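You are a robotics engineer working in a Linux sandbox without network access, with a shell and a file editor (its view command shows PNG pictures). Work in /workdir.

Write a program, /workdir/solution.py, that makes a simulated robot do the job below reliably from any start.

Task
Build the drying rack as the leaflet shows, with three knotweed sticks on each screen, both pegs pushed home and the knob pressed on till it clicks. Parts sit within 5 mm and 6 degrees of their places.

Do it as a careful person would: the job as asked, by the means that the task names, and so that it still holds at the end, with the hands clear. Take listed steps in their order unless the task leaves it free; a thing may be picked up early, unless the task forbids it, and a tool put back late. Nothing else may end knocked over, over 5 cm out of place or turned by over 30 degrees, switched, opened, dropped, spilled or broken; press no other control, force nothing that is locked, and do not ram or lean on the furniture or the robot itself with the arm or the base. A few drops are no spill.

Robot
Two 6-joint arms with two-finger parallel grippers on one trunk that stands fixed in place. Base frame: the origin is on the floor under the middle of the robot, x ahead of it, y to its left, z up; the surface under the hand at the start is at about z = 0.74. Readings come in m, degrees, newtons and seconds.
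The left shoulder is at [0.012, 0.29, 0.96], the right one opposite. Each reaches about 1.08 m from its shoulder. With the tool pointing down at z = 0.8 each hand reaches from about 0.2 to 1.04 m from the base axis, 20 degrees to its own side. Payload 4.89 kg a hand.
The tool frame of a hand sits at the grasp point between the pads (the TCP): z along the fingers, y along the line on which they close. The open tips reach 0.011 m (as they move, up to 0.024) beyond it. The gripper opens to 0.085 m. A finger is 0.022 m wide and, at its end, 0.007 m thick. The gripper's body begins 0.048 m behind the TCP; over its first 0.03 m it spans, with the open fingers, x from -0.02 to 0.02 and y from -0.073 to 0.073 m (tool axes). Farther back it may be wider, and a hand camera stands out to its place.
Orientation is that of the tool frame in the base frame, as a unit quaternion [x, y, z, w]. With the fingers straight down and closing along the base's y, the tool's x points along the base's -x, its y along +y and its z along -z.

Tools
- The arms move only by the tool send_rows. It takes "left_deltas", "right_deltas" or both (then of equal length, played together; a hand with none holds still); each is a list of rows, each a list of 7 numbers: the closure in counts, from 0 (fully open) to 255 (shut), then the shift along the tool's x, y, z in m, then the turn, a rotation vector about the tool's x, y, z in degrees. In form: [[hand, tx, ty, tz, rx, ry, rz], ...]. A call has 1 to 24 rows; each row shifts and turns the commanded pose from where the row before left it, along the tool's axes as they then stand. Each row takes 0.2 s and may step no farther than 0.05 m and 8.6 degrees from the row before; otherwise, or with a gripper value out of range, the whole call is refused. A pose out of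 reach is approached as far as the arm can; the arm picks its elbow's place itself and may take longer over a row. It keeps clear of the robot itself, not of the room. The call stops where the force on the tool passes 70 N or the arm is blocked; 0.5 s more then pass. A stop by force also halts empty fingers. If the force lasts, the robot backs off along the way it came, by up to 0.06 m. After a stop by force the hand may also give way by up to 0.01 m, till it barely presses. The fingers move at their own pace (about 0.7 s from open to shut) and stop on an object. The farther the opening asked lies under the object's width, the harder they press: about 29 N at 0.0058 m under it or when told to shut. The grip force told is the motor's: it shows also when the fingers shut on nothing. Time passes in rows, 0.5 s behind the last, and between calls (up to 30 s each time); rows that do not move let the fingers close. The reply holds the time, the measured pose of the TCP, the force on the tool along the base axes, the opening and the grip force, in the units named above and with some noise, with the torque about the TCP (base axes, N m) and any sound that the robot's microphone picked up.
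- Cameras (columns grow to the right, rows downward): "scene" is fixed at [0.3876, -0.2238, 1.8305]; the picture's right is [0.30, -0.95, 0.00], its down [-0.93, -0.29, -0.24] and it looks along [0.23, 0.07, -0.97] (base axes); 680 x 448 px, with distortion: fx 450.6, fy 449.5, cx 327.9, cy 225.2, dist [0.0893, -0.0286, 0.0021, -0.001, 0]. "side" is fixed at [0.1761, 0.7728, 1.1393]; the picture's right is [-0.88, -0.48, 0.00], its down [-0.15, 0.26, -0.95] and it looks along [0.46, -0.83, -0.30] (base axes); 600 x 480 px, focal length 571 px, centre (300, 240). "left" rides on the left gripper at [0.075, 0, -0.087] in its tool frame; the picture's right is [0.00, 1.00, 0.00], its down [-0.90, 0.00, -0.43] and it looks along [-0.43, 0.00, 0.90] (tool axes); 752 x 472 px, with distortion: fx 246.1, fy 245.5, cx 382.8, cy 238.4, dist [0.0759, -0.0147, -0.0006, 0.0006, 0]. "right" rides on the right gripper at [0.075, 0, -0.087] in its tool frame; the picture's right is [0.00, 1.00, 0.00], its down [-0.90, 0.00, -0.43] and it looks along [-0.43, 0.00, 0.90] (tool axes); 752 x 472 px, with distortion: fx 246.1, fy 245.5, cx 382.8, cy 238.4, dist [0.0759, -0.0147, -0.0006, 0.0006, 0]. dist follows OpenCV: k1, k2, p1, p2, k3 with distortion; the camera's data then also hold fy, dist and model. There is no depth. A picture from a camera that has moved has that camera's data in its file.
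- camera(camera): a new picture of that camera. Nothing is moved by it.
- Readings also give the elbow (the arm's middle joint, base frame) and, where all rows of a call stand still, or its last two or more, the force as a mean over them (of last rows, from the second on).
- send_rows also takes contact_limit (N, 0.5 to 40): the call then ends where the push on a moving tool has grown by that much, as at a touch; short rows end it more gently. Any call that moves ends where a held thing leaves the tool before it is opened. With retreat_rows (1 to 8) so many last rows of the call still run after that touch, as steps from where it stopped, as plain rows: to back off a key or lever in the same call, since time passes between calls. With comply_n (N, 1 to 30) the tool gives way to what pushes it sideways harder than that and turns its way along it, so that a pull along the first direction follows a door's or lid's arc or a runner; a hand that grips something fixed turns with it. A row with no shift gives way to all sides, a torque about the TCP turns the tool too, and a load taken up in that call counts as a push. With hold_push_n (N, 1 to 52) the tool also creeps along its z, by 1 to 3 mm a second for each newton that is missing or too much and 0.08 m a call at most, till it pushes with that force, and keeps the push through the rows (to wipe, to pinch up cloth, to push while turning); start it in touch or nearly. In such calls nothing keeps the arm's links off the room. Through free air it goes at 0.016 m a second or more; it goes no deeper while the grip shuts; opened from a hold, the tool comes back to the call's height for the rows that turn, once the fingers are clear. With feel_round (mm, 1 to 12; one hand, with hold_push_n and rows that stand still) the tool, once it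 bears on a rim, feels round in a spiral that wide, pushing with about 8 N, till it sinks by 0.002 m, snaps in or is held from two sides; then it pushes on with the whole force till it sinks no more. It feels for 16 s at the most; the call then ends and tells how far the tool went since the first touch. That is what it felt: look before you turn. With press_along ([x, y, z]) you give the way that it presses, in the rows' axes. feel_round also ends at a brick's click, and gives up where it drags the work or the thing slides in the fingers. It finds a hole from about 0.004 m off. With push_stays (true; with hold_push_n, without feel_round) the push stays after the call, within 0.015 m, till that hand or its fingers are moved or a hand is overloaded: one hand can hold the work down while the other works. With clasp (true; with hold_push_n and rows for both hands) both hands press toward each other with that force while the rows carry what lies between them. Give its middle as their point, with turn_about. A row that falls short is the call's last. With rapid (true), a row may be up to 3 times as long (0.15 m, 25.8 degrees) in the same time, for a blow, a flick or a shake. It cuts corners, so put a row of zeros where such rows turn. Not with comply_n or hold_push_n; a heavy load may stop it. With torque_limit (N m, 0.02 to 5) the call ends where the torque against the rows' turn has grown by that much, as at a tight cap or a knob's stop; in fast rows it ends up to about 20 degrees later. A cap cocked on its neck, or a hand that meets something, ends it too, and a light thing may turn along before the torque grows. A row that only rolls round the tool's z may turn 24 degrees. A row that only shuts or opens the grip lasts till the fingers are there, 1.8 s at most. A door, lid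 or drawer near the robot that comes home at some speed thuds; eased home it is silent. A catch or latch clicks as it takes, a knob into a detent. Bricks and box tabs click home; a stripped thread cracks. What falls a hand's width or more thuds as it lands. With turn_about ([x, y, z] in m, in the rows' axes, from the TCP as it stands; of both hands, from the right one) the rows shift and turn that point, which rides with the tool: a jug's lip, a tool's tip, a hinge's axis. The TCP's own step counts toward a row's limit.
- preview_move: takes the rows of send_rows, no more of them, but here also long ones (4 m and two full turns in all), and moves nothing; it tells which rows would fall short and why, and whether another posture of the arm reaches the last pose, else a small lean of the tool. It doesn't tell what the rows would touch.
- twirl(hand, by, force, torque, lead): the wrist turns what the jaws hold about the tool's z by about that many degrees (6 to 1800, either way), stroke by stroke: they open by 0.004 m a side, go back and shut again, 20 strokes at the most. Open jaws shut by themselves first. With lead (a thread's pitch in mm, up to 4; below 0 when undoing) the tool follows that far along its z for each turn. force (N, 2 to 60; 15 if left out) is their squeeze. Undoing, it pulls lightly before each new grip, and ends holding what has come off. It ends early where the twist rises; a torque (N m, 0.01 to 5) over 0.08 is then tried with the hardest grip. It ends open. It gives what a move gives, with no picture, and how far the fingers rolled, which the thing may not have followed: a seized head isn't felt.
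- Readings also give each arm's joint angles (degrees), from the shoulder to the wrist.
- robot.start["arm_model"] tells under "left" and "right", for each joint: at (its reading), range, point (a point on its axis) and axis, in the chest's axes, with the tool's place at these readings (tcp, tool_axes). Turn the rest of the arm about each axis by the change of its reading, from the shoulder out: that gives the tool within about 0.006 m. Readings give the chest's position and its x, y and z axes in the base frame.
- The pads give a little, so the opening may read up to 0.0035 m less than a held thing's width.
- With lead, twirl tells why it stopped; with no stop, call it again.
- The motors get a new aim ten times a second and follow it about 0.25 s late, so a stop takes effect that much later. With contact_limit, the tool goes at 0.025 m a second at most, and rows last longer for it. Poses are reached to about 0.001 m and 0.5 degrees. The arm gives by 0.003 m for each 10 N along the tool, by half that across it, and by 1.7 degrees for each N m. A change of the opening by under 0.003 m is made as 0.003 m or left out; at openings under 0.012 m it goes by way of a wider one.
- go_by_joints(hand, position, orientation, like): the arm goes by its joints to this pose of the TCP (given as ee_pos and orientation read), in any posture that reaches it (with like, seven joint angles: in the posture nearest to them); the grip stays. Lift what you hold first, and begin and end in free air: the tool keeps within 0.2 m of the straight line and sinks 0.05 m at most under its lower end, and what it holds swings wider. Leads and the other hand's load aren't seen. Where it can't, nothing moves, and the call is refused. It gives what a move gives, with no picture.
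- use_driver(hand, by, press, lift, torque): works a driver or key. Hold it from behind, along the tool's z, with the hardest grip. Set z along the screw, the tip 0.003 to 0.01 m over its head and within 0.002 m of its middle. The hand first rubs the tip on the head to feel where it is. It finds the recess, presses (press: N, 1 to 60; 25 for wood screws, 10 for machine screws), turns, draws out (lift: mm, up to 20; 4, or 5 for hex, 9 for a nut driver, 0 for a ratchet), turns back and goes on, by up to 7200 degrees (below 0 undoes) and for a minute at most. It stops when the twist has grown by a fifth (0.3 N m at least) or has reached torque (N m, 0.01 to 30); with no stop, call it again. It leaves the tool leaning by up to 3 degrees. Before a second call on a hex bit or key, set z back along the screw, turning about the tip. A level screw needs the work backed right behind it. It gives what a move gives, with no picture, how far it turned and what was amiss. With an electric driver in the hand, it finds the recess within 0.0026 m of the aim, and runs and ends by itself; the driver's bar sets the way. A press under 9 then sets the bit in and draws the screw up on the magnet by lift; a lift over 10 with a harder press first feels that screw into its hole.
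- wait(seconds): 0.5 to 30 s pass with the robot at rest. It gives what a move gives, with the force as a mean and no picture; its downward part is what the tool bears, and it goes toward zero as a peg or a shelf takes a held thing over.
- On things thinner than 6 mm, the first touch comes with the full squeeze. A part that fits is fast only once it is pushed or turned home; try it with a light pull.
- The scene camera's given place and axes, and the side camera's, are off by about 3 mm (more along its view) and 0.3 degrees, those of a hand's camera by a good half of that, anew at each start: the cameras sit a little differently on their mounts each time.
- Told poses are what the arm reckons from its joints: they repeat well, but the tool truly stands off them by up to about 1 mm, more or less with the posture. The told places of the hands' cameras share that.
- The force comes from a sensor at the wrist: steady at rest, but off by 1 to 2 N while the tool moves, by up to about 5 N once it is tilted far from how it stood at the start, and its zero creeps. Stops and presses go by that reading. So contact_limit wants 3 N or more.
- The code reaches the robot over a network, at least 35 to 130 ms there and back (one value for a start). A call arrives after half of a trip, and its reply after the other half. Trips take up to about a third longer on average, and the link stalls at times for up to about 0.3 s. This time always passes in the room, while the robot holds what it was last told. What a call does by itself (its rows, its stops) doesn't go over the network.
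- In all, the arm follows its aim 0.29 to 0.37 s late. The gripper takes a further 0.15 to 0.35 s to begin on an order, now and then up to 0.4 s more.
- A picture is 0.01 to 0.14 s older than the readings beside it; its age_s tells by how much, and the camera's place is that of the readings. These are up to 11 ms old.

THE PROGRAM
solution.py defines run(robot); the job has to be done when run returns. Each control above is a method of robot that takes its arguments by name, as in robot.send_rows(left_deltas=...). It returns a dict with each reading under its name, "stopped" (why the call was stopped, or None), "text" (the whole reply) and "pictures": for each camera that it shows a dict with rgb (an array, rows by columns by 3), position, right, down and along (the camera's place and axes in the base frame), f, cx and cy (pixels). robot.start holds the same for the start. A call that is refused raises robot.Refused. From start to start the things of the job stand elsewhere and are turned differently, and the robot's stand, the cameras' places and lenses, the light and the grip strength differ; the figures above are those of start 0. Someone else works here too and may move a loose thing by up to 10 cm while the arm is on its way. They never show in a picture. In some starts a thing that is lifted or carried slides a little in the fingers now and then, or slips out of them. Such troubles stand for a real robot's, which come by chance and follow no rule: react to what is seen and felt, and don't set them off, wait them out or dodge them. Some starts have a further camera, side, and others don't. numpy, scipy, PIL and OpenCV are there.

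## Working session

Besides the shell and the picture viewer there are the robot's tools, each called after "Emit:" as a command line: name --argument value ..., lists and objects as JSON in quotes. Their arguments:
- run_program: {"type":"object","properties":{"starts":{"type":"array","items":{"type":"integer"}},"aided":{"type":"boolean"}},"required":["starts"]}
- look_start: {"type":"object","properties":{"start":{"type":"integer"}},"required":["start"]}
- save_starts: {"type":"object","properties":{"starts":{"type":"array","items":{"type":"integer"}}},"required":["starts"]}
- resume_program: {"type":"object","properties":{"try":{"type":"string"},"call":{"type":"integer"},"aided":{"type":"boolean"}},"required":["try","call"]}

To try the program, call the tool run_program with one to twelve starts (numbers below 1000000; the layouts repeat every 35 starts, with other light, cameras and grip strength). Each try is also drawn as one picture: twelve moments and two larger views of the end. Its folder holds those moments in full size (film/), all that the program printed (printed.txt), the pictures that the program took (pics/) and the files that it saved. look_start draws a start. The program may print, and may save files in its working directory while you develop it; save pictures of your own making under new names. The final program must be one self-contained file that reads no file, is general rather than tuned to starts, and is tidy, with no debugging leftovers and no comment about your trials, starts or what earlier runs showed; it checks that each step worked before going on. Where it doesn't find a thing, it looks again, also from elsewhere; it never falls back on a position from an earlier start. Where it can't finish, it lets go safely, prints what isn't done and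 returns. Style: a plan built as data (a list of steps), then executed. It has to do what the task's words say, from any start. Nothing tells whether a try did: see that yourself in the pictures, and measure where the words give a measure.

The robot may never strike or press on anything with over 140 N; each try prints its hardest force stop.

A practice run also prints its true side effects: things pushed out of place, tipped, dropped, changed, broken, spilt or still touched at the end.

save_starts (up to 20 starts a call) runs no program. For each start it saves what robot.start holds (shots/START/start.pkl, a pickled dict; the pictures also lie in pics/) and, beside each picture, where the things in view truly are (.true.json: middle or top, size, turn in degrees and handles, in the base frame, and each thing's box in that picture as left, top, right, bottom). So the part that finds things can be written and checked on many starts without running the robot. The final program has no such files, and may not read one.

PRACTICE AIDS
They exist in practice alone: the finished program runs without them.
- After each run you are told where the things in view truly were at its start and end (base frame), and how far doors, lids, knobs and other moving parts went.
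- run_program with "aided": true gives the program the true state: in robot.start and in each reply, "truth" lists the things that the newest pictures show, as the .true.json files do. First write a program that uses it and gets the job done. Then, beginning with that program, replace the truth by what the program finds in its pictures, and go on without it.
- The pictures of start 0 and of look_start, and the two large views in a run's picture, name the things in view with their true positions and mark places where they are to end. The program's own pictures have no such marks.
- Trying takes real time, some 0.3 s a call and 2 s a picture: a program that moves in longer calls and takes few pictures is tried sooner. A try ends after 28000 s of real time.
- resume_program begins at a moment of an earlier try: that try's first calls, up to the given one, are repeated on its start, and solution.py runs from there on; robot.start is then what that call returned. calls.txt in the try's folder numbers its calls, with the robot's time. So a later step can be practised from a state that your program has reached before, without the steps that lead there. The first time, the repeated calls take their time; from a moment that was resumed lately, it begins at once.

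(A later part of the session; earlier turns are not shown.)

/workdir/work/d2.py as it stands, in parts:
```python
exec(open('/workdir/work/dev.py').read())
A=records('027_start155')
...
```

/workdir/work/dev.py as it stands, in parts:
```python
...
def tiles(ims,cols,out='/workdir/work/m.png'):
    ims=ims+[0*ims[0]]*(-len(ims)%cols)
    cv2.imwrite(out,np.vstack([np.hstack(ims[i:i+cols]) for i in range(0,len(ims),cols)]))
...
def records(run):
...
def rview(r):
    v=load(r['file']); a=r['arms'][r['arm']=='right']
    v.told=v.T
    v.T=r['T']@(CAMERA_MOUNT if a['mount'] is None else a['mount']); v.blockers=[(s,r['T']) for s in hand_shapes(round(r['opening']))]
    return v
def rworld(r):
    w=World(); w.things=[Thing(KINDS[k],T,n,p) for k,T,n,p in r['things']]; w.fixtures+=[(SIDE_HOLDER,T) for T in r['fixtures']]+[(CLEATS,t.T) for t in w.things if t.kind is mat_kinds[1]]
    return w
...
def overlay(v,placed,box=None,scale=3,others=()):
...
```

```bash
cd /workdir; cat src/d_find.py src/e_arm.py
```

```text
# ---------------------------------------------------------------------------
# Finding things: colour maps seen from above propose poses, the edge fit tests them
# ---------------------------------------------------------------------------

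CELL = 0.002
WORK_AREA = np.array([[0.20, -0.76], [1.10, 0.62]])


def around(point, reach):
    return point[:2] + [[-reach], [reach]]


def lying(shape, rotation=np.eye(4), on=(TABLE_Z + MAT_Z) / 2):
    """The pose in which a turned shape rests on a level, with its middle over the origin."""
    points = apply(rotation, np.vstack(shape.corners))
    middle = (points.min(0) + points.max(0)) / 2
    return pose((-middle[0], -middle[1], on - points[:, 2].min())) @ rotation


@dataclass(frozen=True)
class Rest:
    """A way to lie. The template matches `poses[0]` over `turns`; all poses are then tried there.

    A `fixed` rest has but one height; in a `fallen` one a thing lies only after a mishap.
    """
    poses: tuple
    turns: tuple = tuple(range(0, 180, 6))
    doubt: tuple = (3, 3, 4, 3, 3, 4)
    slices: tuple = ()
    fixed: bool = False
    fallen: bool = False
    odds: float = 1.0

    def raised(self, rise):
        """The same on top of something, where it is less likely and may lie askew."""
        return replace(self, poses=tuple(shift(z=rise) @ T for T in self.poses), doubt=(4, 4, 6, 6, 6, 6), odds=0.7 * self.odds)


@dataclass(frozen=True, eq=False)
class Kind:
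    """Things without a tint are pale and told apart by `bearing`: the way in which they lie from the base."""
    name: str
    shape: Shape
    tint: Tint | None
    rests: tuple
    count: int = 1
    bearing: float | None = None

    @property
    def cue(self):
        return saturation if self.tint else brightness


def turned(T, count):
    return tuple(turn(Z, 360 * k / count) @ T for k in range(count))


DARK_WOOD = Tint(0.30, 0.20, (30, 140))
PALE_WOOD = Tint(0.16, 0.25, (100, 300))
SQUARE = tuple(range(-16, 17, 2))
ALL_ROUND = tuple(range(0, 360, 12))
FLAT = (4, 4, 0.01, 0.01, 0.01, 2)

side_kind = Kind("side", SIDE, Tint(0.39, 0.42), (
    Rest(turned(pose((0, 0, MAT_Z + 0.026)), 2), doubt=(5, 5, 1, 0.7, 0.7, 4),
         slices=(0.785, 0.85, 0.91, 0.94), fixed=True),
    Rest(tuple(T for face in (-90, 90) for T in turned(lying(SIDE, turn(Y, face)), 2)), doubt=(6, 6, 4, 3, 3, 4), fallen=True)), 2)
base_kind = Kind("base", BASE, DARK_WOOD, (Rest((lying(BASE, on=TABLE_Z),), doubt=(3, 3, 1, 0.5, 0.5, 4), fixed=True),))
rail_kind = Kind("rail", RAIL, DARK_WOOD, (Rest((lying(RAIL),)),))
screen_kind = Kind("screen", SCREEN, PALE_WOOD, (Rest(turned(lying(SCREEN) @ shift(y=-9), 4), tuple(range(0, 90, 5))),), 3)
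stick_kind = Kind("stick", STICK, Tint(-0.10, 0.49), (Rest((lying(STICK),)),), 9)
knob_kind = Kind("knob", KNOB, Tint(0.9, 0.05, slack=0.2), (
    Rest(turned(shift(x=-6) @ lying(KNOB, turn(Y, 96)), 8), (0,), (2.5, 2.5, 3, 2, 2, 12)),
    Rest((pose((0, 0, MAT_Z + 0.012)),), (0,), (3, 3, 1, 1, 1, 1), fixed=True),
    Rest((lying(KNOB, turn(Y, 180)),), (0,), (3, 3, 4, 1, 1, 1), odds=0.8)))
holder_kind = Kind("knob holder", KNOB_HOLDER, PALE_WOOD, (
    Rest((lying(KNOB_HOLDER, on=MAT_Z),), tuple(range(0, 90, 10)), (2, 2, 0.5, 0.5, 0.5, 6), fixed=True),))
peg_kind = Kind("peg", PEG, Tint(0.15, 0.45, (70, 300)), (
    Rest((lying(PEG),), ALL_ROUND, (2, 2, 4, 4, 4, 8)),
    Rest(tuple(lying(PEG, turn(X, roll)) for roll in (90, -90, 180)), ALL_ROUND, (2, 2, 4, 4, 4, 8), odds=0.8)), 2)
leaflet_kind = Kind("leaflet", LEAFLET, None, (Rest((pose((0, 0, TABLE_Z)),), SQUARE, (3, 14, 1, 0.3, 1, 2)),), bearing=0)
mat_kinds = [Kind("mat", shape, None, (Rest((lying(shape, on=TABLE_Z),), SQUARE, FLAT),), bearing=bearing)
             for shape, bearing in zip(MATS, (100, -100))]


def footprint(points_by_piece, size):
    mask = np.zeros((2 * size + 1,) * 2, np.uint8)
    for points in points_by_piece:
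        cells = np.round(16 * (points[:, 1::-1] / CELL + size)).astype(np.int32)
        cv2.fillConvexPoly(mask, cv2.convexHull(cells), 255, cv2.LINE_8, 4)
    return mask > 0


def grown(mask, cells):
    disc = cv2.getStructuringElement(cv2.MORPH_ELLIPSE, (2 * cells + 1,) * 2)
    return cv2.dilate(mask.astype(np.uint8), disc) > 0


def templates(kind, rest, heading_degrees):
    """(height, kernel) pairs that weigh a thing's inside against a band around it."""
    pieces = [apply(turn(Z, heading_degrees) @ rest.poses[0], p) for p in kind.shape.corners]
    every = np.vstack(pieces)
    low, high = every[:, 2].min(), every[:, 2].max()
    size = int(np.abs(every[:, :2]).max() / CELL) + 10
    whole = footprint(pieces, size)
    if rest.slices:
        cuts = [(z, footprint([p for p in pieces if p[:, 2].min() <= z <= p[:, 2].max()], size)) for z in rest.slices]
        bands = [(z, cut, grown(whole, 4) & ~cut) for z, cut in cuts]
    elif kind.tint:
        blur = int(0.3 * (high - low) / CELL)
        bands = [(0.3 * low + 0.7 * high, whole, grown(whole, blur + 4) & ~grown(whole, blur))]
    else:
        grounded = grown(footprint([every[every[:, 2] < MAT_Z + MM]], size), 6)
        bands = [(MAT_Z - 0.004, whole & grown(~whole, 3) & grounded, grown(whole, 3) & ~whole & grounded)]
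    return [(z, (inside / inside.sum() - 0.85 * outside / outside.sum()).astype(np.float32) / len(bands))
            for z, inside, outside in bands]


class Finder:
    """Looks for things in a set of views, within an area; `tall` things hide what is behind them."""

    def __init__(self, views, tall=(), area=WORK_AREA):
        self.views, self.corner = views, area[0]
        self.nearness = {view: view.nearness(tall) for view in views}
        self.cells = np.stack(np.meshgrid(*(np.arange(*limits, CELL) for limits in area.T), indexing="ij"), -1)

    def sees(self, view, points):
        """The pixels of a grid of points, and which of them are in plain sight."""
        pixels, depths = view.project(points), (points - view.eye) @ view.T[:3, 2]
        return pixels, view.shows(pixels) & (view.sample(pixels, self.nearness[view]) * depths < 1)

    def layer(self, tint, z):
        """How well the views agree on the tint (or, without one, on pale borders) at height z."""
        points = np.dstack([self.cells, np.full(self.cells.shape[:2], z)])
        total, weights = 0, 0.02
        for view in self.views:
            pixels, seen = self.sees(view, points)
            weight = seen * unit(view.eye - points)[..., 2] ** 2
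            colours = view.sample(pixels)
            if tint:
                value = tint(colours)
            else:
                level = brightness(colours)
                value = np.tanh((level - cv2.GaussianBlur(level, (0, 0), 3)) / 0.03) * (saturation(colours) < 0.15)
            total, weights = total + weight * value, weights + weight
        return (total / weights).astype(np.float32)

    def taken(self, kind, known, z):
        """The cells at height z that belong to known things of much the same colour."""
        taken = np.zeros(self.cells.shape[:2], np.uint8)
        for shape, T in known if kind.tint else ():
            points = apply(T, np.vstack(shape.corners))
            alike = shape is kind.shape or not (shape.plain or {shape, kind.shape} & {STICK, KNOB})
            if alike and -0.03 < z - points[:, 2].min() and z - points[:, 2].max() < 0.005:
                cells = (points[:, :2] - self.corner) / CELL
                cv2.fillConvexPoly(taken, cv2.convexHull(cells[:, ::-1].round().astype(np.int32)), 1)
        return taken

    def proposals(self, kind, rest, known):
        """Poses about the origin at which the rest's template matches, best first."""
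        layer = lru_cache(maxsize=None)(lambda z: self.layer(kind.tint, z) * (1 - self.taken(kind, known, z)))
        scores = np.array([sum(cv2.filter2D(layer(round(z, 3)), -1, kernel, borderType=cv2.BORDER_CONSTANT)
                               for z, kernel in templates(kind, rest, angle)) for angle in rest.turns])
        best, angles = scores.max(0), scores.argmax(0)
        for T in (T for shape, T in known if shape is BASE and kind.bearing is not None):
            best *= unit(self.cells - T[:2, 3]) @ turn(Z, kind.bearing)[:2, 0] > 0.6
        for _ in range(kind.count + 5):
            cell = np.unravel_index(best.argmax(), best.shape)
            if best[cell] < 0.12:
                return
            T = pose((*self.cells[cell], 0)) @ turn(Z, rest.turns[angles[cell]])
            yield best[cell], T, rest
            best[np.abs(self.cells - self.cells[cell]).max(-1) < 0.012] = 0
            best[kind.shape.box_distance(apply(inv(T @ rest.poses[0]), np.dstack(
                [self.cells, np.full(best.shape, apply(rest.poses[0], kind.shape.middle)[2])]))) < 0] = 0

    def find(self, kind, rests, known, count, refuted=()):
        """Up to `count` well-supported fits that clash neither with `known` nor with each other.

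        It takes more to be believed at the `refuted` places, where a close look has shown no such thing.
        """
        proposals = sorted((p for rest in rests for p in self.proposals(kind, rest, known)), key=lambda p: -p[0])
        found = []
        tested = []  # dev
        for score, T, rest in proposals:
            if len(found) >= count and score < 0.75 * min(s for s, _ in found):
                break
            views = self.clearest(kind.shape, T @ rest.poses[0])
            best = likeliest(judge(kind, T @ lie, views, known, rest.doubt) for lie in rest.poses)
            middle = apply(best.T, kind.shape.middle)
            best.colour *= rest.odds * 0.6 ** sum(np.linalg.norm(middle - place) < 0.012 for place in refuted)
            tested.append((round(float(score), 2), round(best.edges, 2), round(best.colour, 2), best.T[:3, 3].round(3)))  # dev
            if best.believed:
                found.append((score, settled(kind, best, views, known) if kind.tint else best))
        self.tested = tested  # dev
        kept = []
        for _, best in sorted(found, key=lambda f: -f[1].merit):
            placed = [*known, *((kind.shape, k.T) for k in kept)]
            if kind.shape.plain or plausible(kind.shape, best.T, placed):
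                kept.append(best)
        return kept[:count]

    def clearest(self, shape, T):
        """The three views that show most of a placed shape, and from nearest."""
        points = apply(T, shape.skeleton[::1 + len(shape.skeleton) // 40])
        scores = [self.sees(view, points[None])[1].mean() / np.linalg.norm(points.mean(0) - view.eye) for view in self.views]
        return [self.views[k] for k in np.argsort(scores)[::-1][:3]]


def judge(kind, start, views, others, doubt, frame=None):
    """Fits a thing's edges, and measures how well its colour stands out there."""
    result = fit([(kind.shape, start)], views, others, doubt, frame, kind.cue)
    own, around = (np.vstack(c) for c in zip(*(view.patches(kind.shape, result.T, others) for view in views)))
    if len(own) and kind.tint:
        result.colour = float(kind.tint(own).mean() - kind.tint(around).sum() / (len(around) + 1))
    elif len(own):
        result.colour = float(np.mean(saturation(own) < 0.15))
    return result


def likeliest(fits):
    """The fit with most evidence; one that comes later must be clearly better."""
    return reduce(lambda best, other: other if other.evidence > best.evidence + 0.06 * abs(best.evidence) else best, fits)


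def plausible(shape, T, others):
    """Whether a thing neither lies inside another nor floats."""
    apart_from_all = all(other.plain or gap(shape, T, other, U) > -3 * MM for other, U in others)
    return apart_from_all and any(gap(shape, T, other, U) < 0.015 for other, U in others)


def settled(kind, free, views, others):
    """The same thing at rest on what lies under it, unless the freely fitted pose suits the pictures clearly better."""
    shape = kind.shape
    rest, lie = max(((rest, lie) for rest in kind.rests for lie in rest.poses), key=lambda pair: pair[1][2, :3] @ free.T[2, :3])
    upright = Rotation.align_vectors([Z], [free.T[:3, :3] @ lie[2, :3]])[0].as_matrix() @ free.T[:3, :3]
    middle = apply(free.T, shape.middle)
    sight = middle - views[0].eye

    def as_seen(T):
        """The pose with the turn and the height of T that lies on the line of sight."""
        moved = middle + sight * (apply(T, shape.middle)[2] - middle[2]) / min(sight[2], -0.02)
        return pose(moved - T[:3, :3] @ shape.middle, T[:3, :3])

    flat = pose(apply(lie, shape.middle) - upright @ shape.middle, upright)
    guesses = [shift(z=-4.5) @ flat, shift(z=4.5) @ flat] + [free.T] * bool(apart(flat, free.T)[1] > 6)
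    starts, results = [], []
    for T in [flat] if rest.fixed else guesses:
        for _ in () if rest.fixed else range(2):
            T = resting(shape, as_seen(T), others, apart(flat, T)[1] < 0.5)
        if all(max(apart(T, earlier)) > 0.7 for earlier in starts):
            starts.append(T)
            results.append(fit([(shape, as_seen(T))], views, others, (1.5, 1.5, 0.3, 0.3, 0.3, 1.5), cue=kind.cue))
    best = max(results, key=lambda result: result.edges)
    sunk = any(gap(shape, free.T, other, T) < -2 * MM for other, T in others if other is TABLE or other in MATS)
    return Fit(best.T, best.edges, best.count, free.colour) if sunk or best.edges > free.edges - 0.05 else free


# ---------------------------------------------------------------------------
# An arm: kinematics, moves, grip and camera
# ---------------------------------------------------------------------------

class Setback(Exception):
    """An attempt went wrong in a way that a new attempt may put right."""


class Chain:
    """The joints of one arm, from the robot's own model of it. Angles here are in radians."""

    def __init__(self, start, name, tool):
        model = start["arm_model"][name]
        chest = pose(start["chest position"], np.array(start["chest axes"]).T)
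        self.used = [k for k, axis in enumerate(model["axis"]) if np.any(axis)]
        self.points = apply(chest, np.array(model["point"])[self.used])
        self.axes = unit(np.array(model["axis"])[self.used] @ chest[:3, :3].T)
        self.home = np.radians(model["at"])[self.used]
        self.limits = np.radians(np.array(model["range"])[self.used] + [6, -6])
        self.tool = tool

    def forward(self, q):
        """The tool's pose, and a point and the direction of each joint's axis."""
        T, points, axes = np.eye(4), [], []
        for point, axis, angle in zip(self.points, self.axes, q - self.home):
            points.append(apply(T, point))
            axes.append(T[:3, :3] @ axis)
            R = cv2.Rodrigues(axis * angle)[0]
            T = T @ pose(point - R @ point, R)
        return T @ self.tool, np.array(points), np.array(axes)

    def solve(self, goal):
        """Joint angles for a tool pose in the arm's usual posture; None if there are none."""
        q = self.home.copy()
        swing = heading(goal[:3, 3] - self.points[0]) - heading(self.tool[:3, 3] - self.points[0])
        q[0] += np.radians(swing) * self.axes[0, 2]
        T, _, axes = self.forward(q)
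        q[-1] += rotvec(goal @ inv(T)) @ axes[-1]
        for _ in range(15):
            T, points, axes = self.forward(q)
            error = np.r_[goal[:3, 3] - T[:3, 3], rotvec(goal @ inv(T))]
            if np.abs(error).max() < 1e-4:
                q[-1] = (q[-1] + np.pi) % (2 * np.pi) - np.pi
                within = ((q > self.limits[:, 0]) & (q < self.limits[:, 1])).all()
                return q if within and abs(axes[3] @ axes[5]) < 0.94 else None
            J = np.vstack([np.cross(axes, T[:3, 3] - points).T, axes.T])
            step = np.linalg.solve(J.T @ J + 1e-5 * np.eye(6), J.T @ error)
            q += step * min(1, 0.5 / np.abs(step).max())
        return None

    def bones(self, q):
        """Centres of balls, 0.05 m in radius, that cover the forearm and the wrist."""
        T, points, axes = self.forward(q)
        wrist = points[-1] - 0.1 * T[:3, 2]
        corners = [points[2], points[3], points[4], wrist, (wrist + points[-1]) / 2]
        return np.vstack([np.linspace(a, b, int(np.linalg.norm(b - a) / 0.03) + 2) for a, b in zip(corners, corners[1:])])


EFFORT = np.array([0.04, 0.02, 0.02, 0.01, 0.01, 0.03])
HOVER = 50


class Arm:
    """One arm with its hand.

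    aim:      the pose that it is taken to be told; the readings scatter about it and keep it true
    load:     the thing that it holds, at the pose `in_hand` and with the opening `held_at`
    way_back: the poses by which a load leaves its work; an empty hand backs off by `depth` millimetres
    """

    def __init__(self, robot, name):
        self.robot, self.name = robot, name
        self.reply = robot.start
        self.chain = Chain(robot.start, name, self.T)
        self.aim = self.T
        self.asked = FULL_OPENING
        self.mount = None
        self.load, self.in_hand, self.held_at = None, np.eye(4), 0.0
        self.way_back, self.depth = [], 0
        self.clicks = 0

    def reading(self, what):
        return np.array(self.reply[f"{self.name}_{what}"], float)

    @property
    def T(self):
        return pose(self.reading("ee_pos"), Rotation.from_quat(self.reading("orientation")).as_matrix())

    @property
    def joints(self):
        return np.radians(self.reading("joint angles"))[self.chain.used]

    @property
    def opening(self):
        return float(self.reading("grip_width")) / MM

    @property
    def shapes(self):
        return hand_shapes(round(self.opening))

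    def holds(self):
        return self.load is not None and self.opening > self.held_at - 3

    def effort(self, *postures):
        """Roughly the seconds that it takes to go through the postures."""
        return sum(np.degrees(np.abs(b - a)) @ EFFORT for a, b in zip((self.joints, *postures), postures))

    def rows(self, twists):
        closure = int(round(np.clip(255 * (1 - self.asked / FULL_OPENING), 0, 255)))
        return {f"{self.name}_deltas": [[closure, *map(float, t[:3]), *map(float, np.degrees(t[3:]))] for t in twists]}

    def can_follow(self, poses):
        """Asks the robot, which also knows its own body, whether the poses are within reach."""
        stops = [self.aim, *poses[::-1 - len(poses) // 24][::-1]]
        reply = self.robot.preview_move(**self.rows(map(twist_between, stops, stops[1:])))
        note("  preview", reply["text"][:300]) if "short" in reply["text"] or not DEV.setdefault("pv", 0) else None; DEV["pv"] = 1  # dev
        return "short by" not in reply["text"]

    def send(self, twists, **options):
        """Sends rows; tells why they were cut short, or None."""
        goal = reduce(nudged, twists, self.aim)
        self.reply = self.robot.send_rows(**self.rows(twists), **options)
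        log_move(self, twists, options, goal)  # dev
        distance, angle = apart(goal, self.T)
        self.aim = between(goal, self.T, 0.35 if distance < 1.5 and angle < 0.7 else 1)
        self.clicks += any(sound in self.reply["text"] for sound in ("click", "snap"))
        if self.load and not self.holds():
            raise Setback(f"the {self.load.kind.name} has slipped out of the fingers")
        return self.reply["stopped"] or ("out of reach" if "out of reach" in self.reply["text"] else None)

    def move(self, *poses, stride=40, **options):
        """Straight moves through the poses."""
        stops = swept(self.aim, *poses, stride=stride)[1:]
        for first in range(0, len(stops), 24):
            chunk = [self.aim, *stops[first:first + 24]]
            stopped = self.send(list(map(twist_between, chunk, chunk[1:])), **options)
            if stopped:
                return stopped
        return None

    def advance(self, goal):
        """Brings the empty fingers to a pose along their own direction, the last of the way gently."""
        self.depth = HOVER
        self.move(goal @ shift(z=-25))
        self.move(goal, contact_limit=6)
        if apart(self.T, goal)[0] > 2:
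            raise Setback("the fingers met something on their way")

    def grip(self, opening):
        if opening != self.asked:
            self.asked = opening
            self.send([np.zeros(6)])

    def look(self):
        """A new picture from this hand, placed by the tool's pose and the camera's true mount."""
        view = View(self.robot.camera(camera=self.name)["pictures"][self.name])
        log_view(self, view)  # dev
        view.T = self.T @ (CAMERA_MOUNT if self.mount is None else self.mount)
        view.blockers = [(shape, self.T) for shape in self.shapes]
        return view
```

```bash
cd /workdir; cat src/f_plan.py src/g_world.py
```

```text
# ---------------------------------------------------------------------------
# The plan: how each kind of part is held, and the steps of the leaflet
# ---------------------------------------------------------------------------

SAME = (np.eye(4),)
EITHER_WAY = (np.eye(4), HALF_TURN)


@dataclass(frozen=True, eq=False)
class Grasp:
    """From above, with the fingertips at `tips` in the part's frame, and `width` between the pads, in millimetres.

    The hand's camera points to `camera`; the hand leans that way by `lean`, and then goes on by `depth`.
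    """
    tips: tuple
    camera: float
    lean: float
    width: float
    depth: float = 0.0

    @cached_property
    def hold(self):
        """The tool's pose in the part's frame."""
        direction = turn(Z, self.camera) @ turn(Y, self.lean) @ turn(X, 180)
        return shift(*self.tips) @ direction @ shift(z=self.depth - tip_depth(self.width))


def corner(lean):
    """How far a leaning pad's corner hangs below the middle of its tip."""
    return 11 * abs(np.sin(np.radians(lean)))


@dataclass(frozen=True, eq=False)
class Handling:
    """Lengths in millimetres. All lists have their likeliest entry first.

    slack:   how much wider than the part the fingers may come to it
    release: how much wider they open to let go
    grasps:  groups of equally good grasps; the last ones set a part right that has fallen over
    spins:   turns that leave the part looking the same, to choose from when taking it
    play:    how far it may stand off its place in the rack, along and about its own axes
    """
    slack: tuple
    release: float
    grasps: list
    spins: tuple
    play: tuple


SIGNS = (1, -1)
HANDLING = {
    side_kind: Handling(
        (22, 12), 14,
        [[Grasp((0, 0, 145 + corner(lean)), 90 * way, lean * way * side, 10) for way in SIGNS for side in SIGNS[:1 + (lean > 0)]]
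         for lean in (0, 12, 24)]
        + [[Grasp((face * (corner(90 - lean) - bite), 0, 151), 90 - 90 * way, lean * way * face, 24) for way in SIGNS for face in SIGNS]
           for bite in (8, 3.5) for lean in (55, 45, 65)],
        SAME, (0.5, 0.5, 0.3, 0.15, 0.4, 0.3)),
    screen_kind: Handling(
        (16, 6), 9,
        [[Grasp((0, -63 - corner(90 - lean), 3 + corner(lean)), camera, lean, 16)]
         for camera, lean in ((90, -30), (90, -18), (-90, 15), (90, -4), (-90, 3), (-90, 30))],
        SAME, (1, 1, 0.3, 0.2, 0.2, 0.6)),
    stick_kind: Handling(
        (14, 8, 4), 4,
        [[Grasp((along, 0, -depth - 0.3 * corner(lean)), 0, lean, 16)] for depth in (4, 2.5)
         for along, lean in ((15, 0), (2, 0), (36, 0), (-20, 0), (12, -12), (0, 15), (12, -25), (0, 28))],
        tuple(turn(X, roll) @ end for roll in (0, 8, -8) for end in EITHER_WAY), (2, 0.7, 0.5, 0.1, 0.5, 0.5)),
    rail_kind: Handling(
        (16, 8), 10,
        [[Grasp((along, 0, height + corner(lean)), 0, lean, 44)]
         for lean, height in ((0, 2.5), (0, 6), (15, 2.5), (-15, 2.5)) for along in (0, 25, -25)],
        EITHER_WAY, (1.5, 0.8, 0.3, 0.2, 0.2, 0.5)),
    peg_kind: Handling(
        (15, 7), 8,
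        [[Grasp((along, 0, height + corner(lean)), camera, lean, 13)] for height in (-1.7, 9) for camera, lean in (
            (180, 10), (180, 0), (180, -12), (180, 25), (0, 0), (0, 15), (0, -15), (180, -25), (0, 28), (0, -28))
         for along in (-8, -3)]
        + [[Grasp((along, 2.4 * face, height), 90 * way, lean * way * face, width) for way in SIGNS for face in SIGNS]
           for along, height, lean, width in ((-7.6, 7.5, 45, 15.2), (5.5, 4, 135, 41.4))],
        SAME, (1, 0.5, 0.3, 1, 1, 2)),
    knob_kind: Handling(
        (16, 7), 10,
        [[Grasp((0, 0, 18), 0, lean, 27.6, depth)]
         for depth in (6, 0) for lean in (15, 0, -15, -82, 48, -68, -96, 60, -52, 36, -38, -135)],
        tuple(turn(Z, angle) for angle in (180, 0, 168, 192, 90, -90, 45, -45, 135, -135)), (0.5, 0.5, 1, 1, 1, 0.1)),
}


@dataclass(frozen=True, eq=False)
class Step:
    """An action on the part `name`, whose `place` is given in the rack's frame; the `hosts` take that part.

    way_in:  offsets from its seat through which the part comes; it is looked at in the first two
    seats:   offsets from its place at which it may be let go, best first
    way_out: how far the hand then backs off, in millimetres
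    push:    the newtons with which it may be pushed in
    short:   the millimetres by which it may stop short of its seat
    leeway:  how far from its place it may be seen afterwards, along and about its own axes
    """
    action: str
    name: str
    kind: Kind
    place: np.ndarray
    hosts: tuple = ()
    way_in: tuple = ()
    seats: tuple = SAME
    way_out: float = 45
    push: float = 6
    short: float = 3
    leeway: tuple = (3.5, 3.5, 3.5, 4, 4, 4)

    @property
    def nudges(self):
        """Shifts across the way in, to try one after the other where the part is blocked."""
        across = np.eye(3)[np.argsort(np.abs(self.way_in[1][:3, 3]))[:2]]
        return [np.zeros(3)] * 2 + [side * 1.5 * MM * axis for axis in across for side in (1, -1)]

    def __str__(self):
        return f"{self.action} the {self.name}"


STICK_SEATS = tuple(shift(0, aside, drop) @ turn(X, roll) @ end for drop, aside, roll in (
    (1.5, 0, 0), (3.5, 0, 0), (3, 0, 12), (3, 0, -12), (5, 0, 0), (5, 0, 13), (5, 0, -13), (5.5, 3, 0), (5.5, -3, 0),
    (8, 3, 0), (8, -3, 0), (8, 0, 14), (8, 0, -14)) for end in EITHER_WAY)
KNOB_SEATS = tuple(turn(Z, side * angle) for angle in (90, 65, 115, 40, 140, 15, 165) for side in (1, -1))


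def leaflet_steps():
    """The rack's frame: origin on top of the base, x along it, front towards -y."""
    ends = {"first": np.eye(4), "second": HALF_TURN}
    sides = tuple(f"{end} side" for end in ends)
    steps = [Step("make room round", "base", base_kind, np.eye(4))]
    steps += [Step("fit", f"{end} side", side_kind, T @ shift(-SLOT_X), ("base",), (shift(z=55), shift(z=30)))
              for end, T in ends.items()]
    for level, height in zip(("bottom", "middle", "top"), RUNNER_TOPS):
        screen = Step("fit", f"{level} screen", screen_kind, shift(0, 0.6, height), sides,
                      (shift(0, -140, 8), shift(0, -118, 6), shift(0, -3, 4)), (shift(z=0.5),))
        steps.append(screen)
        for notch, y in (("front", -NOTCH_PITCH), ("middle", 0), ("back", NOTCH_PITCH)):
            steps.append(Step("fit", f"{notch} stick of the {screen.name}", stick_kind, screen.place @ shift(0, y, 12),
                              (screen.name,), (shift(z=155 - height), shift(z=20)), STICK_SEATS, max(45, 135 - height),
                              leeway=(3.5, 3, 2.5, 4, 2.5, 4)))
    steps.append(Step("fit", "rail", rail_kind, shift(z=SIDE_HEIGHT), sides, (shift(z=60), shift(z=36)), EITHER_WAY))
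    for end, T in ends.items():
        home, side = T @ shift(-SLOT_X - 5, 0, SIDE_HEIGHT + 15.9), (f"{end} side",)
        steps.append(Step("fit", f"{end} peg", peg_kind, home @ shift(x=-10), side, (shift(-23, 0, 12), shift(x=-9)),
                          (shift(z=0.9),), push=3.5, leeway=(6, 3, 3, 8, 8, 12)))
        steps.append(Step("push home", f"{end} peg", peg_kind, home, side))
    knob = "knob", knob_kind, shift(z=SIDE_HEIGHT + 12), ("rail",)
    steps.append(Step("fit", *knob, (shift(z=35), shift(z=15)), KNOB_SEATS, push=8, short=8, leeway=(3, 3, 9, 10, 10, 10)))
    return steps + [Step("press on", *knob)]


PLAN = leaflet_steps()


# ---------------------------------------------------------------------------
# What is known of the table, and where the arms may go in it
# ---------------------------------------------------------------------------

ROOM_WANTED = (1.4, 0.3, -1.0)
NO_ROOM = -2.5


@dataclass(eq=False)
class Thing:
    """A thing on the table. Once it is part of the rack it has the name and the place of its step.

    done:  the actions that it has been through
    tried: the ways in which it has been taken from where it lies
    """
    kind: Kind
    T: np.ndarray
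    name: str = ""
    place: np.ndarray | None = None
    done: set = field(default_factory=set)
    tried: list = field(default_factory=list)

    @property
    def placed(self):
        return self.kind.shape, self.T

    @property
    def middle(self):
        return apply(self.T, self.kind.shape.middle)

    @property
    def raised(self):
        """Whether it lies in the rack or on top of another thing."""
        return apply(self.T, self.kind.shape.skeleton)[:, 2].min() > MAT_Z + 4 * MM

    @property
    def toppled(self):
        return self.kind is side_kind and self.T[2, 2] < 0.9

    def seen_at(self, T):
        """What is known of a loose thing or an empty base no longer holds once it has been moved."""
        if np.linalg.norm(apply(T, self.kind.shape.middle) - self.middle) > 0.01:
            self.tried, self.done = [], set()
        self.T = facing(T) if self.kind is base_kind else T


def level(T):
    """The base's pose, standing flat on the table."""
    return pose((*T[:2, 3], TABLE_Z - BASE.low[2])) @ turn(Z, heading(T[:, 0]))


def facing(T):
    """The pose of an empty base, with the long side that is nearer the robot as its front."""
    return level(T if T[:2, 1] @ (1, -0.6) > 0 else T @ HALF_TURN)


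class World:
    def __init__(self):
        self.things = []
        self.fixtures = [(TABLE, pose((0, 0, TABLE_Z)))]

    def placed(self, *without):
        return [thing.placed for thing in self.things if thing not in without] + self.fixtures

    def loose(self, kind):
        return [thing for thing in self.things if thing.kind is kind and not thing.name]

    def built(self):
        return {thing.name: thing for thing in self.things if thing.name}

    def count(self, kind):
        return sum(thing.kind is kind for thing in self.things)

    def tall(self, *without):
        return [thing.placed for thing in self.things if thing not in without
                and (thing.kind in (side_kind, leaflet_kind) or thing.name not in ("", "base"))]

    def holders(self):
        return [T for shape, T in self.fixtures if shape is SIDE_HOLDER]

    def ledges(self):
        """Where a dropped part may have come to rest above the table: the rise in millimetres, and the area."""
        shelves = [thing for thing in self.built().values() if thing.kind in (screen_kind, rail_kind)]
        return [(14, WORK_AREA), (28, WORK_AREA),
                *(((shelf.T[2, 3] - TABLE_Z) / MM + 6, around(shelf.middle, 0.16)) for shelf in shelves)]

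    def add(self, kind, T):
        """A side that stands up has its holder under it, and one of the mats bears the cleats for the sticks."""
        thing = Thing(kind, T)
        if kind is side_kind and not thing.toppled and all(apart(T, U)[0] > 20 for U in self.holders()):
            self.fixtures.append((SIDE_HOLDER, T))
        if kind is mat_kinds[1]:
            self.fixtures.append((CLEATS, T))
        if kind is base_kind:
            thing.name, thing.place, thing.T = "base", np.eye(4), facing(T)
        self.things.append(thing)

    def move_rack(self, T):
        for thing in self.built().values():
            thing.T = T @ thing.place

    def in_rack(self, thing):
        middle = apply(inv(self.built()["base"].T), thing.middle)
        return middle[2] > 0 and np.abs(middle[:2]).max() < 0.13

    def foreseen(self, steps):
        """The world as it will be after the steps, with no part lying about."""
        later = copy.copy(self)
        later.things = [thing for thing in self.things if thing.kind not in HANDLING]
        for step in (step for step in steps if step.action == "fit"):
            later.things.append(Thing(step.kind, later.target(step), step.name, step.place))
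        return later

    def target(self, step):
        """Where a step's part is to end, as its hosts stand now; without hosts its place is in the robot's frame."""
        hosts = [self.built()[name] for name in step.hosts]
        poses = [host.T @ inv(host.place) @ step.place for host in hosts] or [step.place]
        return between(poses[0], poses[-1], 0.5)


def clearance(shapes, T, obstacles, enough):
    return min((gap(shape, T, other, U, enough) for shape in shapes for other, U in obstacles), default=enough)


def arm_clearance(arm, q, obstacles):
    bones = arm.chain.bones(q)
    least = 1.0
    for shape, T in obstacles:
        if apply(T, shape.middle)[2] + shape.radius > bones[:, 2].min() - 0.08:
            least = min(least, shape.distances(apply(inv(T), bones)).min() - 0.05)
    return least


def room(arm, poses, opening, obstacles):
    """How freely the hand passes through the poses, in millimetres; bulkier links need more room than the tips."""
    tips, body = hand_shapes(round(opening))
    least = (max(ROOM_WANTED) + 0.1) * MM
    for T in poses:
        q = arm.chain.solve(T)
        if q is None or least < NO_ROOM * MM:
            return -np.inf
        least = min(least, clearance([tips], T, obstacles, least), clearance([body], T, obstacles, least + 3 * MM) - 3 * MM,
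                    arm_clearance(arm, q, obstacles) - 3 * MM)
    return least / MM


def detours(start, goal):
    """Lists of poses to go by: none, then ever higher ones, then ones nearer the robot."""
    yield []
    top = max(start[2, 3], goal[2, 3])
    rng = np.random.default_rng(0)
    tries = [(rise, np.zeros(3)) for rise in (0, 0.03, 0.06, 0.1, 0.15, 0.2)]
    tries += [(rng.uniform(0, 0.2), rng.uniform((-0.25, -0.15, 0), (0.02, 0.15, 0.15))) for _ in range(60)]
    for rise, aside in tries:
        up, over = (pose((0, 0, top + rise - T[2, 3])) @ T for T in (start, goal))
        if not aside.any():
            yield from ([up], [over], [up, over])
        else:
            yield [up, pose(aside) @ between(up, over, 0.5), over]
            yield [pose(aside) @ start, pose(aside) @ goal]


def routes(arm, goal, obstacles):
    """Lists of poses that take the hand and its load to the goal through free air, by way of the joints."""
    bodies = [(shape, np.eye(4)) for shape in arm.shapes] + ([(arm.load.kind.shape, arm.in_hand)] if arm.load else [])

    def free(q, enough):
        T = arm.chain.forward(q)[0]
        return min(arm_clearance(arm, q, obstacles) + 0.01,
                   *(clearance([shape], T @ inside, obstacles, enough) for shape, inside in bodies))

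    first, last = arm.chain.solve(arm.T), arm.chain.solve(goal)
    if last is None:
        raise Setback("a pose is out of reach")
    first = arm.joints if first is None else first
    ends = [(T[:3, 3], free(q, 0.025) - MM) for T, q in ((arm.T, first), (goal, last))]
    for margin, pace in ((0.025, 2), (0.012, 2), (0.0045, 1)):
        for stops in detours(arm.T, goal):
            corners = [first, *map(arm.chain.solve, stops), last]
            if any(q is None for q in corners):
                continue
            path = []
            for a, b in zip(corners, corners[1:]):
                distance, angle = apart(arm.chain.forward(a)[0], arm.chain.forward(b)[0])
                count = int(max(distance / 20, angle / 3.5, np.degrees(np.abs(b - a).max()) / 3.5)) + 1
                path += list(np.linspace(a, b, 2 * (count // 2) + 3)[1:])
            poses = [arm.chain.forward(q)[0] for q in path]
            needs = [min(margin, *(spare + 0.15 * np.linalg.norm(T[:3, 3] - end) for end, spare in ends)) for T in poses]
            order = sorted(range(len(path)), key=lambda k: k % 4)
            if all(free(path[k], needs[k] + MM) >= needs[k] for k in order):
                yield [*poses[pace - 1:-1:pace], goal]
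```

```bash
cd /workdir; cat src/h_choose.py src/z_dev.py; cat work/build.py
```

```text
# ---------------------------------------------------------------------------
# Choosing a part, a hand and a grasp
# ---------------------------------------------------------------------------

@dataclass
class Choice:
    """One way to do a step. `origin` is where the part goes if it has to be put back."""
    step: Step
    thing: Thing
    arm: Arm
    grasp: Grasp
    spin: int
    opening: float
    seat: np.ndarray
    origin: np.ndarray | None = None

    @property
    def taking(self):
        return self.thing.T @ HANDLING[self.thing.kind].spins[self.spin] @ self.grasp.hold


def way(world, step, seat, in_hand):
    """The tool's poses on a part's way in, down to its seat."""
    target = world.target(step)
    return [target @ offset @ seat @ inv(in_hand) for offset in (*step.way_in, np.eye(4))]


def lifting(thing, T):
    """The tool's poses as it lifts a thing that it has taken at T; a toppled side is first stood up on its foot."""
    poses = [T]
    if thing.toppled:
        foot, axis = pose(apply(thing.T, SIDE.low * Z)), unit(np.cross(thing.T[:3, 2], Z))
        angles = np.linspace(0, np.degrees(np.arccos(thing.T[2, 2])), 13)
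        poses += [shift(z=5) @ foot @ turn(axis, angle) @ inv(foot) @ T for angle in angles]
    return [*poses[1:], shift(z=HOVER) @ poses[-1]]


def seat_room(world, step, arm, seat, in_hand, width, things):
    poses = way(world, step, seat, in_hand)
    poses = [*swept(*poses, stride=25)[::-1], *swept(poses[-1], poses[-1] @ shift(z=-step.way_out), stride=25)]
    return room(arm, poses, width + HANDLING[step.kind].release, world.placed(*things))


def pick_room(world, thing, arm, T, opening):
    return room(arm, [*swept(T, T @ shift(z=-HOVER), stride=17), *lifting(thing, T)], opening, world.placed(thing))


def choose(world, arms, step, things, rooms=ROOM_WANTED):
    """The handiest of the best grasps that have room both where a part lies and where it is to go; or None.

    A group of grasps that has been tried twice goes to the back of the queue.
    """
    handling, target = HANDLING[step.kind], world.target(step)
    alone = things if len(things) == 1 else ()
    tried = [earlier for thing in things for earlier in thing.tried]
    repeats = [sum(earlier.grasp in group for earlier in tried) for group in handling.grasps]
    habits = Counter((earlier.arm, earlier.spin) for earlier in tried)

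    @lru_cache(maxsize=None)
    def setting(arm, grasp, s):
        return seat_room(world, step, arm, step.seats[s], inv(grasp.hold), grasp.width, alone)

    @lru_cache(maxsize=None)
    def taking(thing, arm, grasp, p, opening):
        return pick_room(world, thing, arm, thing.T @ handling.spins[p] @ grasp.hold, opening)

    @lru_cache(maxsize=None)
    def options(rank):
        found = []
        for grasp, arm in itertools.product(handling.grasps[rank], arms):
            picks = [(thing, p, arm.chain.solve(thing.T @ spin @ grasp.hold))
                     for thing in things for p, spin in enumerate(handling.spins)]
            picks = [pick for pick in picks if pick[2] is not None]
            for s, seat in enumerate(step.seats if picks else ()):
                last = arm.chain.solve(target @ seat @ grasp.hold)
                found += [(arm.effort(first, last) + 3 * (s // 2) + p // 2 + 5 * habits[arm, p], thing, arm, grasp, p, s)
                          for thing, p, first in picks if last is not None]
        return sorted(found, key=lambda option: option[0])

    queue = itertools.product(range(len(repeats)), rooms)
    for rank, wanted in sorted(queue, key=lambda pair: repeats[pair[0]] // 2 + 1.5 * (pair[1] < 0)):
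        for _, thing, arm, grasp, p, s in options(rank):
            for opening in (grasp.width + slack for slack in handling.slack[-(repeats[rank] % 2):]):
                if taking(thing, arm, grasp, p, opening) >= wanted and setting(arm, grasp, s) >= wanted:
                    note("choice", arm.name, "wanted", wanted, "rank", rank, grasp.camera, grasp.lean, "spin", p, "opening", opening, "seat", s)  # dev
                    return Choice(step, thing, arm, grasp, p, opening, step.seats[s])
    return None


def best_seat(world, choice):
    """The seat, with the part the same way round, that has most room for it as it really sits in the fingers."""
    step, arm = choice.step, choice.arm
    seats = [choice.seat, *(seat for seat in step.seats if apart(seat, choice.seat)[1] < 30)]
    rooms = []
    for seat in seats:
        rooms.append(seat_room(world, step, arm, seat, arm.in_hand, choice.grasp.width, [arm.load]))
        if rooms[-1] > 0:
            break
    if max(rooms) < NO_ROOM:
        raise Setback(f"the {step.kind.name} sits badly in the fingers")
    return seats[int(np.argmax(rooms))]


def rest_of(poses, T):
    """What is left of a way for a tool that is on it already; nothing if it is not."""
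    path = swept(*poses[1:], stride=4)
    nearest = min(range(len(path) - 1), key=lambda k: apart(path[k], T)[0])
    return path[nearest:] if max(apart(path[nearest], T)) < 7 else []


def way_off(world, step, arm):
    """Poses that bring a part into the open from where it was taken: straight up, or back along its way in."""
    axes, obstacles = world.target(step)[:3, :3], world.placed(arm.load)
    ways = [lifting(arm.load, arm.T)]
    if world.in_rack(arm.load):
        ways.insert(0, [pose(axes @ offset[:3, 3]) @ arm.T for offset in step.way_in[::-1]])
    return max(ways, key=lambda poses: min(clearance([arm.load.kind.shape], T @ arm.in_hand, obstacles, -2 * MM)
                                           for T in swept(arm.T, *poses, stride=8)))


def choose_approach(world, arms, target, holds, opening, thing):
    """The first of the holds on a target that an empty hand can come to, and the handiest arm for it."""
    for wanted, hold in itertools.product(ROOM_WANTED, holds):
        path = swept(target @ hold, target @ hold @ shift(z=-HOVER), stride=17)
        able = [arm for arm in arms if room(arm, path, opening, world.placed(thing)) >= wanted]
        if able:
            return min(able, key=lambda arm: arm.effort(arm.chain.solve(path[0]))), hold
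    raise Setback(f"no hand can get at the {thing.kind.name}")


def vantage(world, arm, thing):
    """The tool's pose from which its camera sees most of a thing, and from another side than now."""
    shape, middle = thing.kind.shape, thing.middle
    points = apply(thing.T, shape.points[::1 + len(shape.points) // 60])
    others, options = world.placed(thing), []
    for bearing, tilt in itertools.product(range(0, 360, 30), (20, 40, 60)):
        eye = pose(middle) @ turn(Z, bearing) @ turn(Y, -tilt) @ turn(X, 180) @ turn(Z, 90) @ shift(z=-230)
        tool = eye @ inv(CAMERA_MOUNT)
        aside = np.linalg.norm(np.cross(eye[:3, 2], unit(middle - (arm.T @ CAMERA_MOUNT)[:3, 3])))
        seen = first_hits(eye[:3, 3], points - eye[:3, 3], others) > 0.99
        options.append((seen.mean() + 0.3 * aside - 0.001 * apart(arm.T, tool)[1], tool))
    for _, tool in sorted(options, key=lambda option: -option[0]):
        if room(arm, [tool, tool @ shift(z=25)], arm.opening, world.placed()) > 0:
            return tool
    raise Setback(f"the {thing.kind.name} cannot be looked at")


def hemmed_in(world, arms, thing):
    """Whether no hand has good room to take a thing."""
    handling = HANDLING[thing.kind]
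    rooms = (pick_room(world, thing, arm, thing.T @ spin @ grasp.hold, grasp.width + handling.slack[-1])
             for group in handling.grasps for grasp in group for spin in handling.spins for arm in arms)
    return not any(spare >= max(ROOM_WANTED) for spare in rooms)


def free_spots(world, thing):
    """Level frames on the mats and on the table between them, those furthest from all other things first."""
    mats = [other for other in world.things if other.kind in mat_kinds]
    centre = np.mean([mat.middle for mat in mats], 0) if len(mats) == 2 else world.built()["base"].middle
    axes = pose((*centre[:2], MAT_Z), mats[0].T[:3, :3] if mats else np.eye(3))
    depth, width = np.array([0.145, 0.42 if len(mats) == 2 else 0.2]) - 0.8 * thing.kind.shape.radius
    grid = itertools.product(np.linspace(-depth, depth, 13), np.linspace(-width, width, 61), [0])
    points = np.vstack([apply(axes, np.array(list(grid))), (*thing.middle[:2], MAT_Z)])
    spare = np.min([shape.box_distance(apply(inv(T), points)) - 0.02 * (shape is BASE)
                    for shape, T in world.placed(thing) if shape not in (TABLE, *MATS)], 0)
    while spare.max() > 0.02:
        point = points[spare.argmax()]
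        spare[np.linalg.norm(points - point, axis=1) < 0.03] = 0
        on_mat = any((np.abs(apply(inv(mat.T), point)) < mat.kind.shape.high - 0.02)[:2].all() for mat in mats)
        yield pose((*point[:2], MAT_Z if on_mat else TABLE_Z), axes[:3, :3])


def choose_relay(world, arms, step, thing):
    """A way to lay a thing down somewhere else, from where it can be taken for the step; or None.

    It is laid the usual way up, or at least more nearly so than now.
    """
    later, shape = world.foreseen(PLAN[:PLAN.index(step)]), thing.kind.shape
    usual, *lies = (lying(shape, pose(rotation=T[:3, :3]), on=0) for rest in thing.kind.rests if not rest.fixed for T in rest.poses)
    lies = [usual, *(lie for lie in lies if thing.T[2, :3] @ usual[2, :3] + 0.5 < lie[2, :3] @ usual[2, :3] < 0.5)]
    places = (spot @ turn(Z, angle) for spot in free_spots(world, thing) for angle in (0, 180, 90, -90, 45, -45, 135, -135))
    places = (place for place in places if all(gap(shape, shift(z=3) @ place @ usual, other, T) > (2 if other.plain else 8) * MM
                                               for other, T in world.placed(thing)))
    for place in itertools.islice(places, 32):
        for lie in lies if choose(later, arms, step, [Thing(thing.kind, place @ usual)], ROOM_WANTED[:2]) else ():
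            move = Step("lay down", thing.kind.name, thing.kind, place, (), (shift(z=50), shift(z=20)), (lie,), push=3.5)
            choice = choose(world, arms, move, [thing])
            if choice:
                return choice
    return None


# ---- dev harness (not in the final build) ----
import os, pickle, time, json, traceback
_LOG = None
_CALLS = [0]
_T0 = time.time()
DEV = {}
np.set_printoptions(precision=3, suppress=True, linewidth=200, legacy="1.25")
KINDS = [side_kind, leaflet_kind, *mat_kinds, base_kind, rail_kind, screen_kind, stick_kind, knob_kind, holder_kind, peg_kind]


def note(*a):
    global _LOG
    if _LOG is None:
        _LOG = open("log.txt", "w")
    print(f"[{_CALLS[0]}]", *a, file=_LOG, flush=True)


def brief(r, old=None):
    s = f"e{r.edges:.2f} c{r.colour:.2f} n{r.count} at {(r.T[:3, 3] * 1000).round(1).tolist()} h{heading(r.T[:, 0]):.1f}"
    if old is not None:
        s += f" d{((r.T[:3, 3] - old[:3, 3]) * 1000).round(1).tolist()} r{np.degrees(rotvec(r.T @ inv(old))).round(1).tolist()}"
    return s


def log_move(arm, rows, options, goal):
    r = arm.reply
    sound = [l for l in r["text"].splitlines() if any(w in l.lower() for w in ("sound", "click", "thud", "heard", "fell", "short"))]
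    e = (arm.T[:3, 3] - goal[:3, 3]) * 1000
    note("  mv", arm.name[0], len(rows), options or "", "t", r["time_s"], (arm.T[:3, 3] * 1000).round(1).tolist(), "err", e.round(1).tolist(), round(apart(arm.T, goal)[1], 2),
         "F", arm.reading("force").tolist(), "w", round(arm.opening, 1), "M", arm.reading("moment").tolist(), "STOP " + r["stopped"][:90] if r["stopped"] else "")
    extra = [l for l in r["text"].splitlines() if not l.startswith(("time_s", "left_", "right_", "chest", "stopped in row")) and "joints allow" not in l]
    if extra:
        note("  TEXT", *extra)


def log_view(arm, view):
    told = view.T @ inv(CAMERA_MOUNT)
    note("  pic", arm.name[0], "told-tool", ((told[:3, 3] - arm.T[:3, 3]) * 1000).round(2).tolist(), round(apart(told, arm.T)[1], 2))
    job = DEV["job"]
    with open("views.pkl", "ab") as f:
        pickle.dump(dict(call=_CALLS[0], arm=arm.name, T=arm.T, opening=arm.opening, **state_of(job)), f)


def state_of(job):
    w = job.world
    return dict(things=[(KINDS.index(t.kind), t.T, t.name, t.place) for t in w.things], fixtures=w.holders(),
                done=[set(t.done) for t in w.things], surveys=job.surveys, arms=[dict(asked=a.asked, mount=a.mount, in_hand=a.in_hand,
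                                                load=w.things.index(a.load) if a.load in w.things else None) for a in job.arms])


def set_state(job, s):
    w = job.world
    w.things = [Thing(KINDS[k], T, name, place) for k, T, name, place in s["things"]]
    w.fixtures[1:] = [(SIDE_HOLDER, T) for T in s["fixtures"]] + [(CLEATS, t.T) for t in w.things if t.kind is mat_kinds[1]]
    job.surveys = s["surveys"]
    job.stale = False
    for t, done in zip(w.things, s.get("done") or [{"fit", "make room round"} if t.name and len(w.built()) > 1 else set() for t in w.things]):
        t.done = set(done)
    for a, d in zip(job.arms, s["arms"]):
        a.asked, a.mount, a.in_hand = d["asked"], d["mount"], d["in_hand"]
        a.load = None if d["load"] is None else w.things[d["load"]]


def checkpoint(job, step):
    note("STEP", step, "cpu %.0f real %.0f" % (time.process_time(), time.time() - _T0))
    pickle.dump(dict(state_of(job), start=DEV["start"]), open(f"state_{_CALLS[0]}.pkl", "wb"))
    if DEV.get("until") == str(step):
        raise KeyboardInterrupt


def restore(job):
    DEV["job"] = job
    if "resume" in DEV:
        set_state(job, DEV["resume"])
    return "resume" in DEV


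class Counting:
    def __init__(self, robot):
        self._r, self.start, self.Refused = robot, dict(robot.start), robot.Refused

    def __getattr__(self, name):
        def call(*a, **k):
            _CALLS[0] += 1
            return getattr(self._r, name)(*a, **k)
        return call


_run = run


def run(robot):
    robot = Counting(robot)
    if os.path.exists("/workdir/work/dev.json"):
        DEV.update(json.load(open("/workdir/work/dev.json")))
    if DEV.get("state"):
        DEV["resume"] = pickle.load(open(DEV["state"], "rb"))
        _CALLS[0] = int(DEV["state"].split("_")[-1][:-4])
        first = DEV["resume"]["start"]
        now = dict(robot.start)
        _init = Arm.__init__

        def init(self, r, name):
            r.start = first
            _init(self, r, name)
            self.reply = now
            self.aim = self.T
        Arm.__init__ = init
        DEV["start"] = first
    else:
        DEV["start"] = {k: v for k, v in robot.start.items() if k != "pictures"}
    try:
        if DEV.get("script"):
            exec(open(DEV["script"]).read(), dict(globals(), robot=robot))
        else:
            _run(robot)
    except KeyboardInterrupt:
        pass
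    except Exception:
        note(traceback.format_exc())
        print(traceback.format_exc()[-300:])
    note("END cpu %.0f real %.0f" % (time.process_time(), time.time() - _T0))
import sys,glob,json,re
final='final' in sys.argv
out=''
for f in sorted(glob.glob('/workdir/src/*.py')):
    if final and 'z_dev' in f: continue
    s=open(f).read()
    if final: s=''.join(l for l in s.splitlines(True) if not l.rstrip().endswith('# dev'))
    out+=s
compile(out,'solution.py','exec')
open('/workdir/solution.py','w').write(out)
json.dump(dict(a.split('=',1) for a in sys.argv[1:] if '=' in a),open('/workdir/work/dev.json','w'))
print('built',len(out.splitlines()),'lines', 'final' if final else 'dev')
```

```bash
cd /workdir; cat > work/v1.py <<'E'
exec(open('/workdir/work/dev.py').read())
# v1.py RUN scale "(box)" calls...: overlay all things
A=records(sys.argv[1]); bx=eval(sys.argv[2]); sc=480/(bx[2]-bx[0])
ims=[]
for c in sys.argv[3:]:
    raw=c.endswith('r'); r=A[int(c.rstrip('r'))]; v=rview(r); w=rworld(r)
    im=overlay(v,[] if raw else [t.placed for t in w.things if not t.kind.shape.plain],bx,sc); cv2.putText(im,c,(3,20),0,0.7,(0,0,255),2); ims.append(im)
tiles(ims,min(3,len(ims)))
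E
python work/v1.py 028_start203 "(290,190,470,340)" 541r 541 544 549r 553 555
```

```text
(no output)
```

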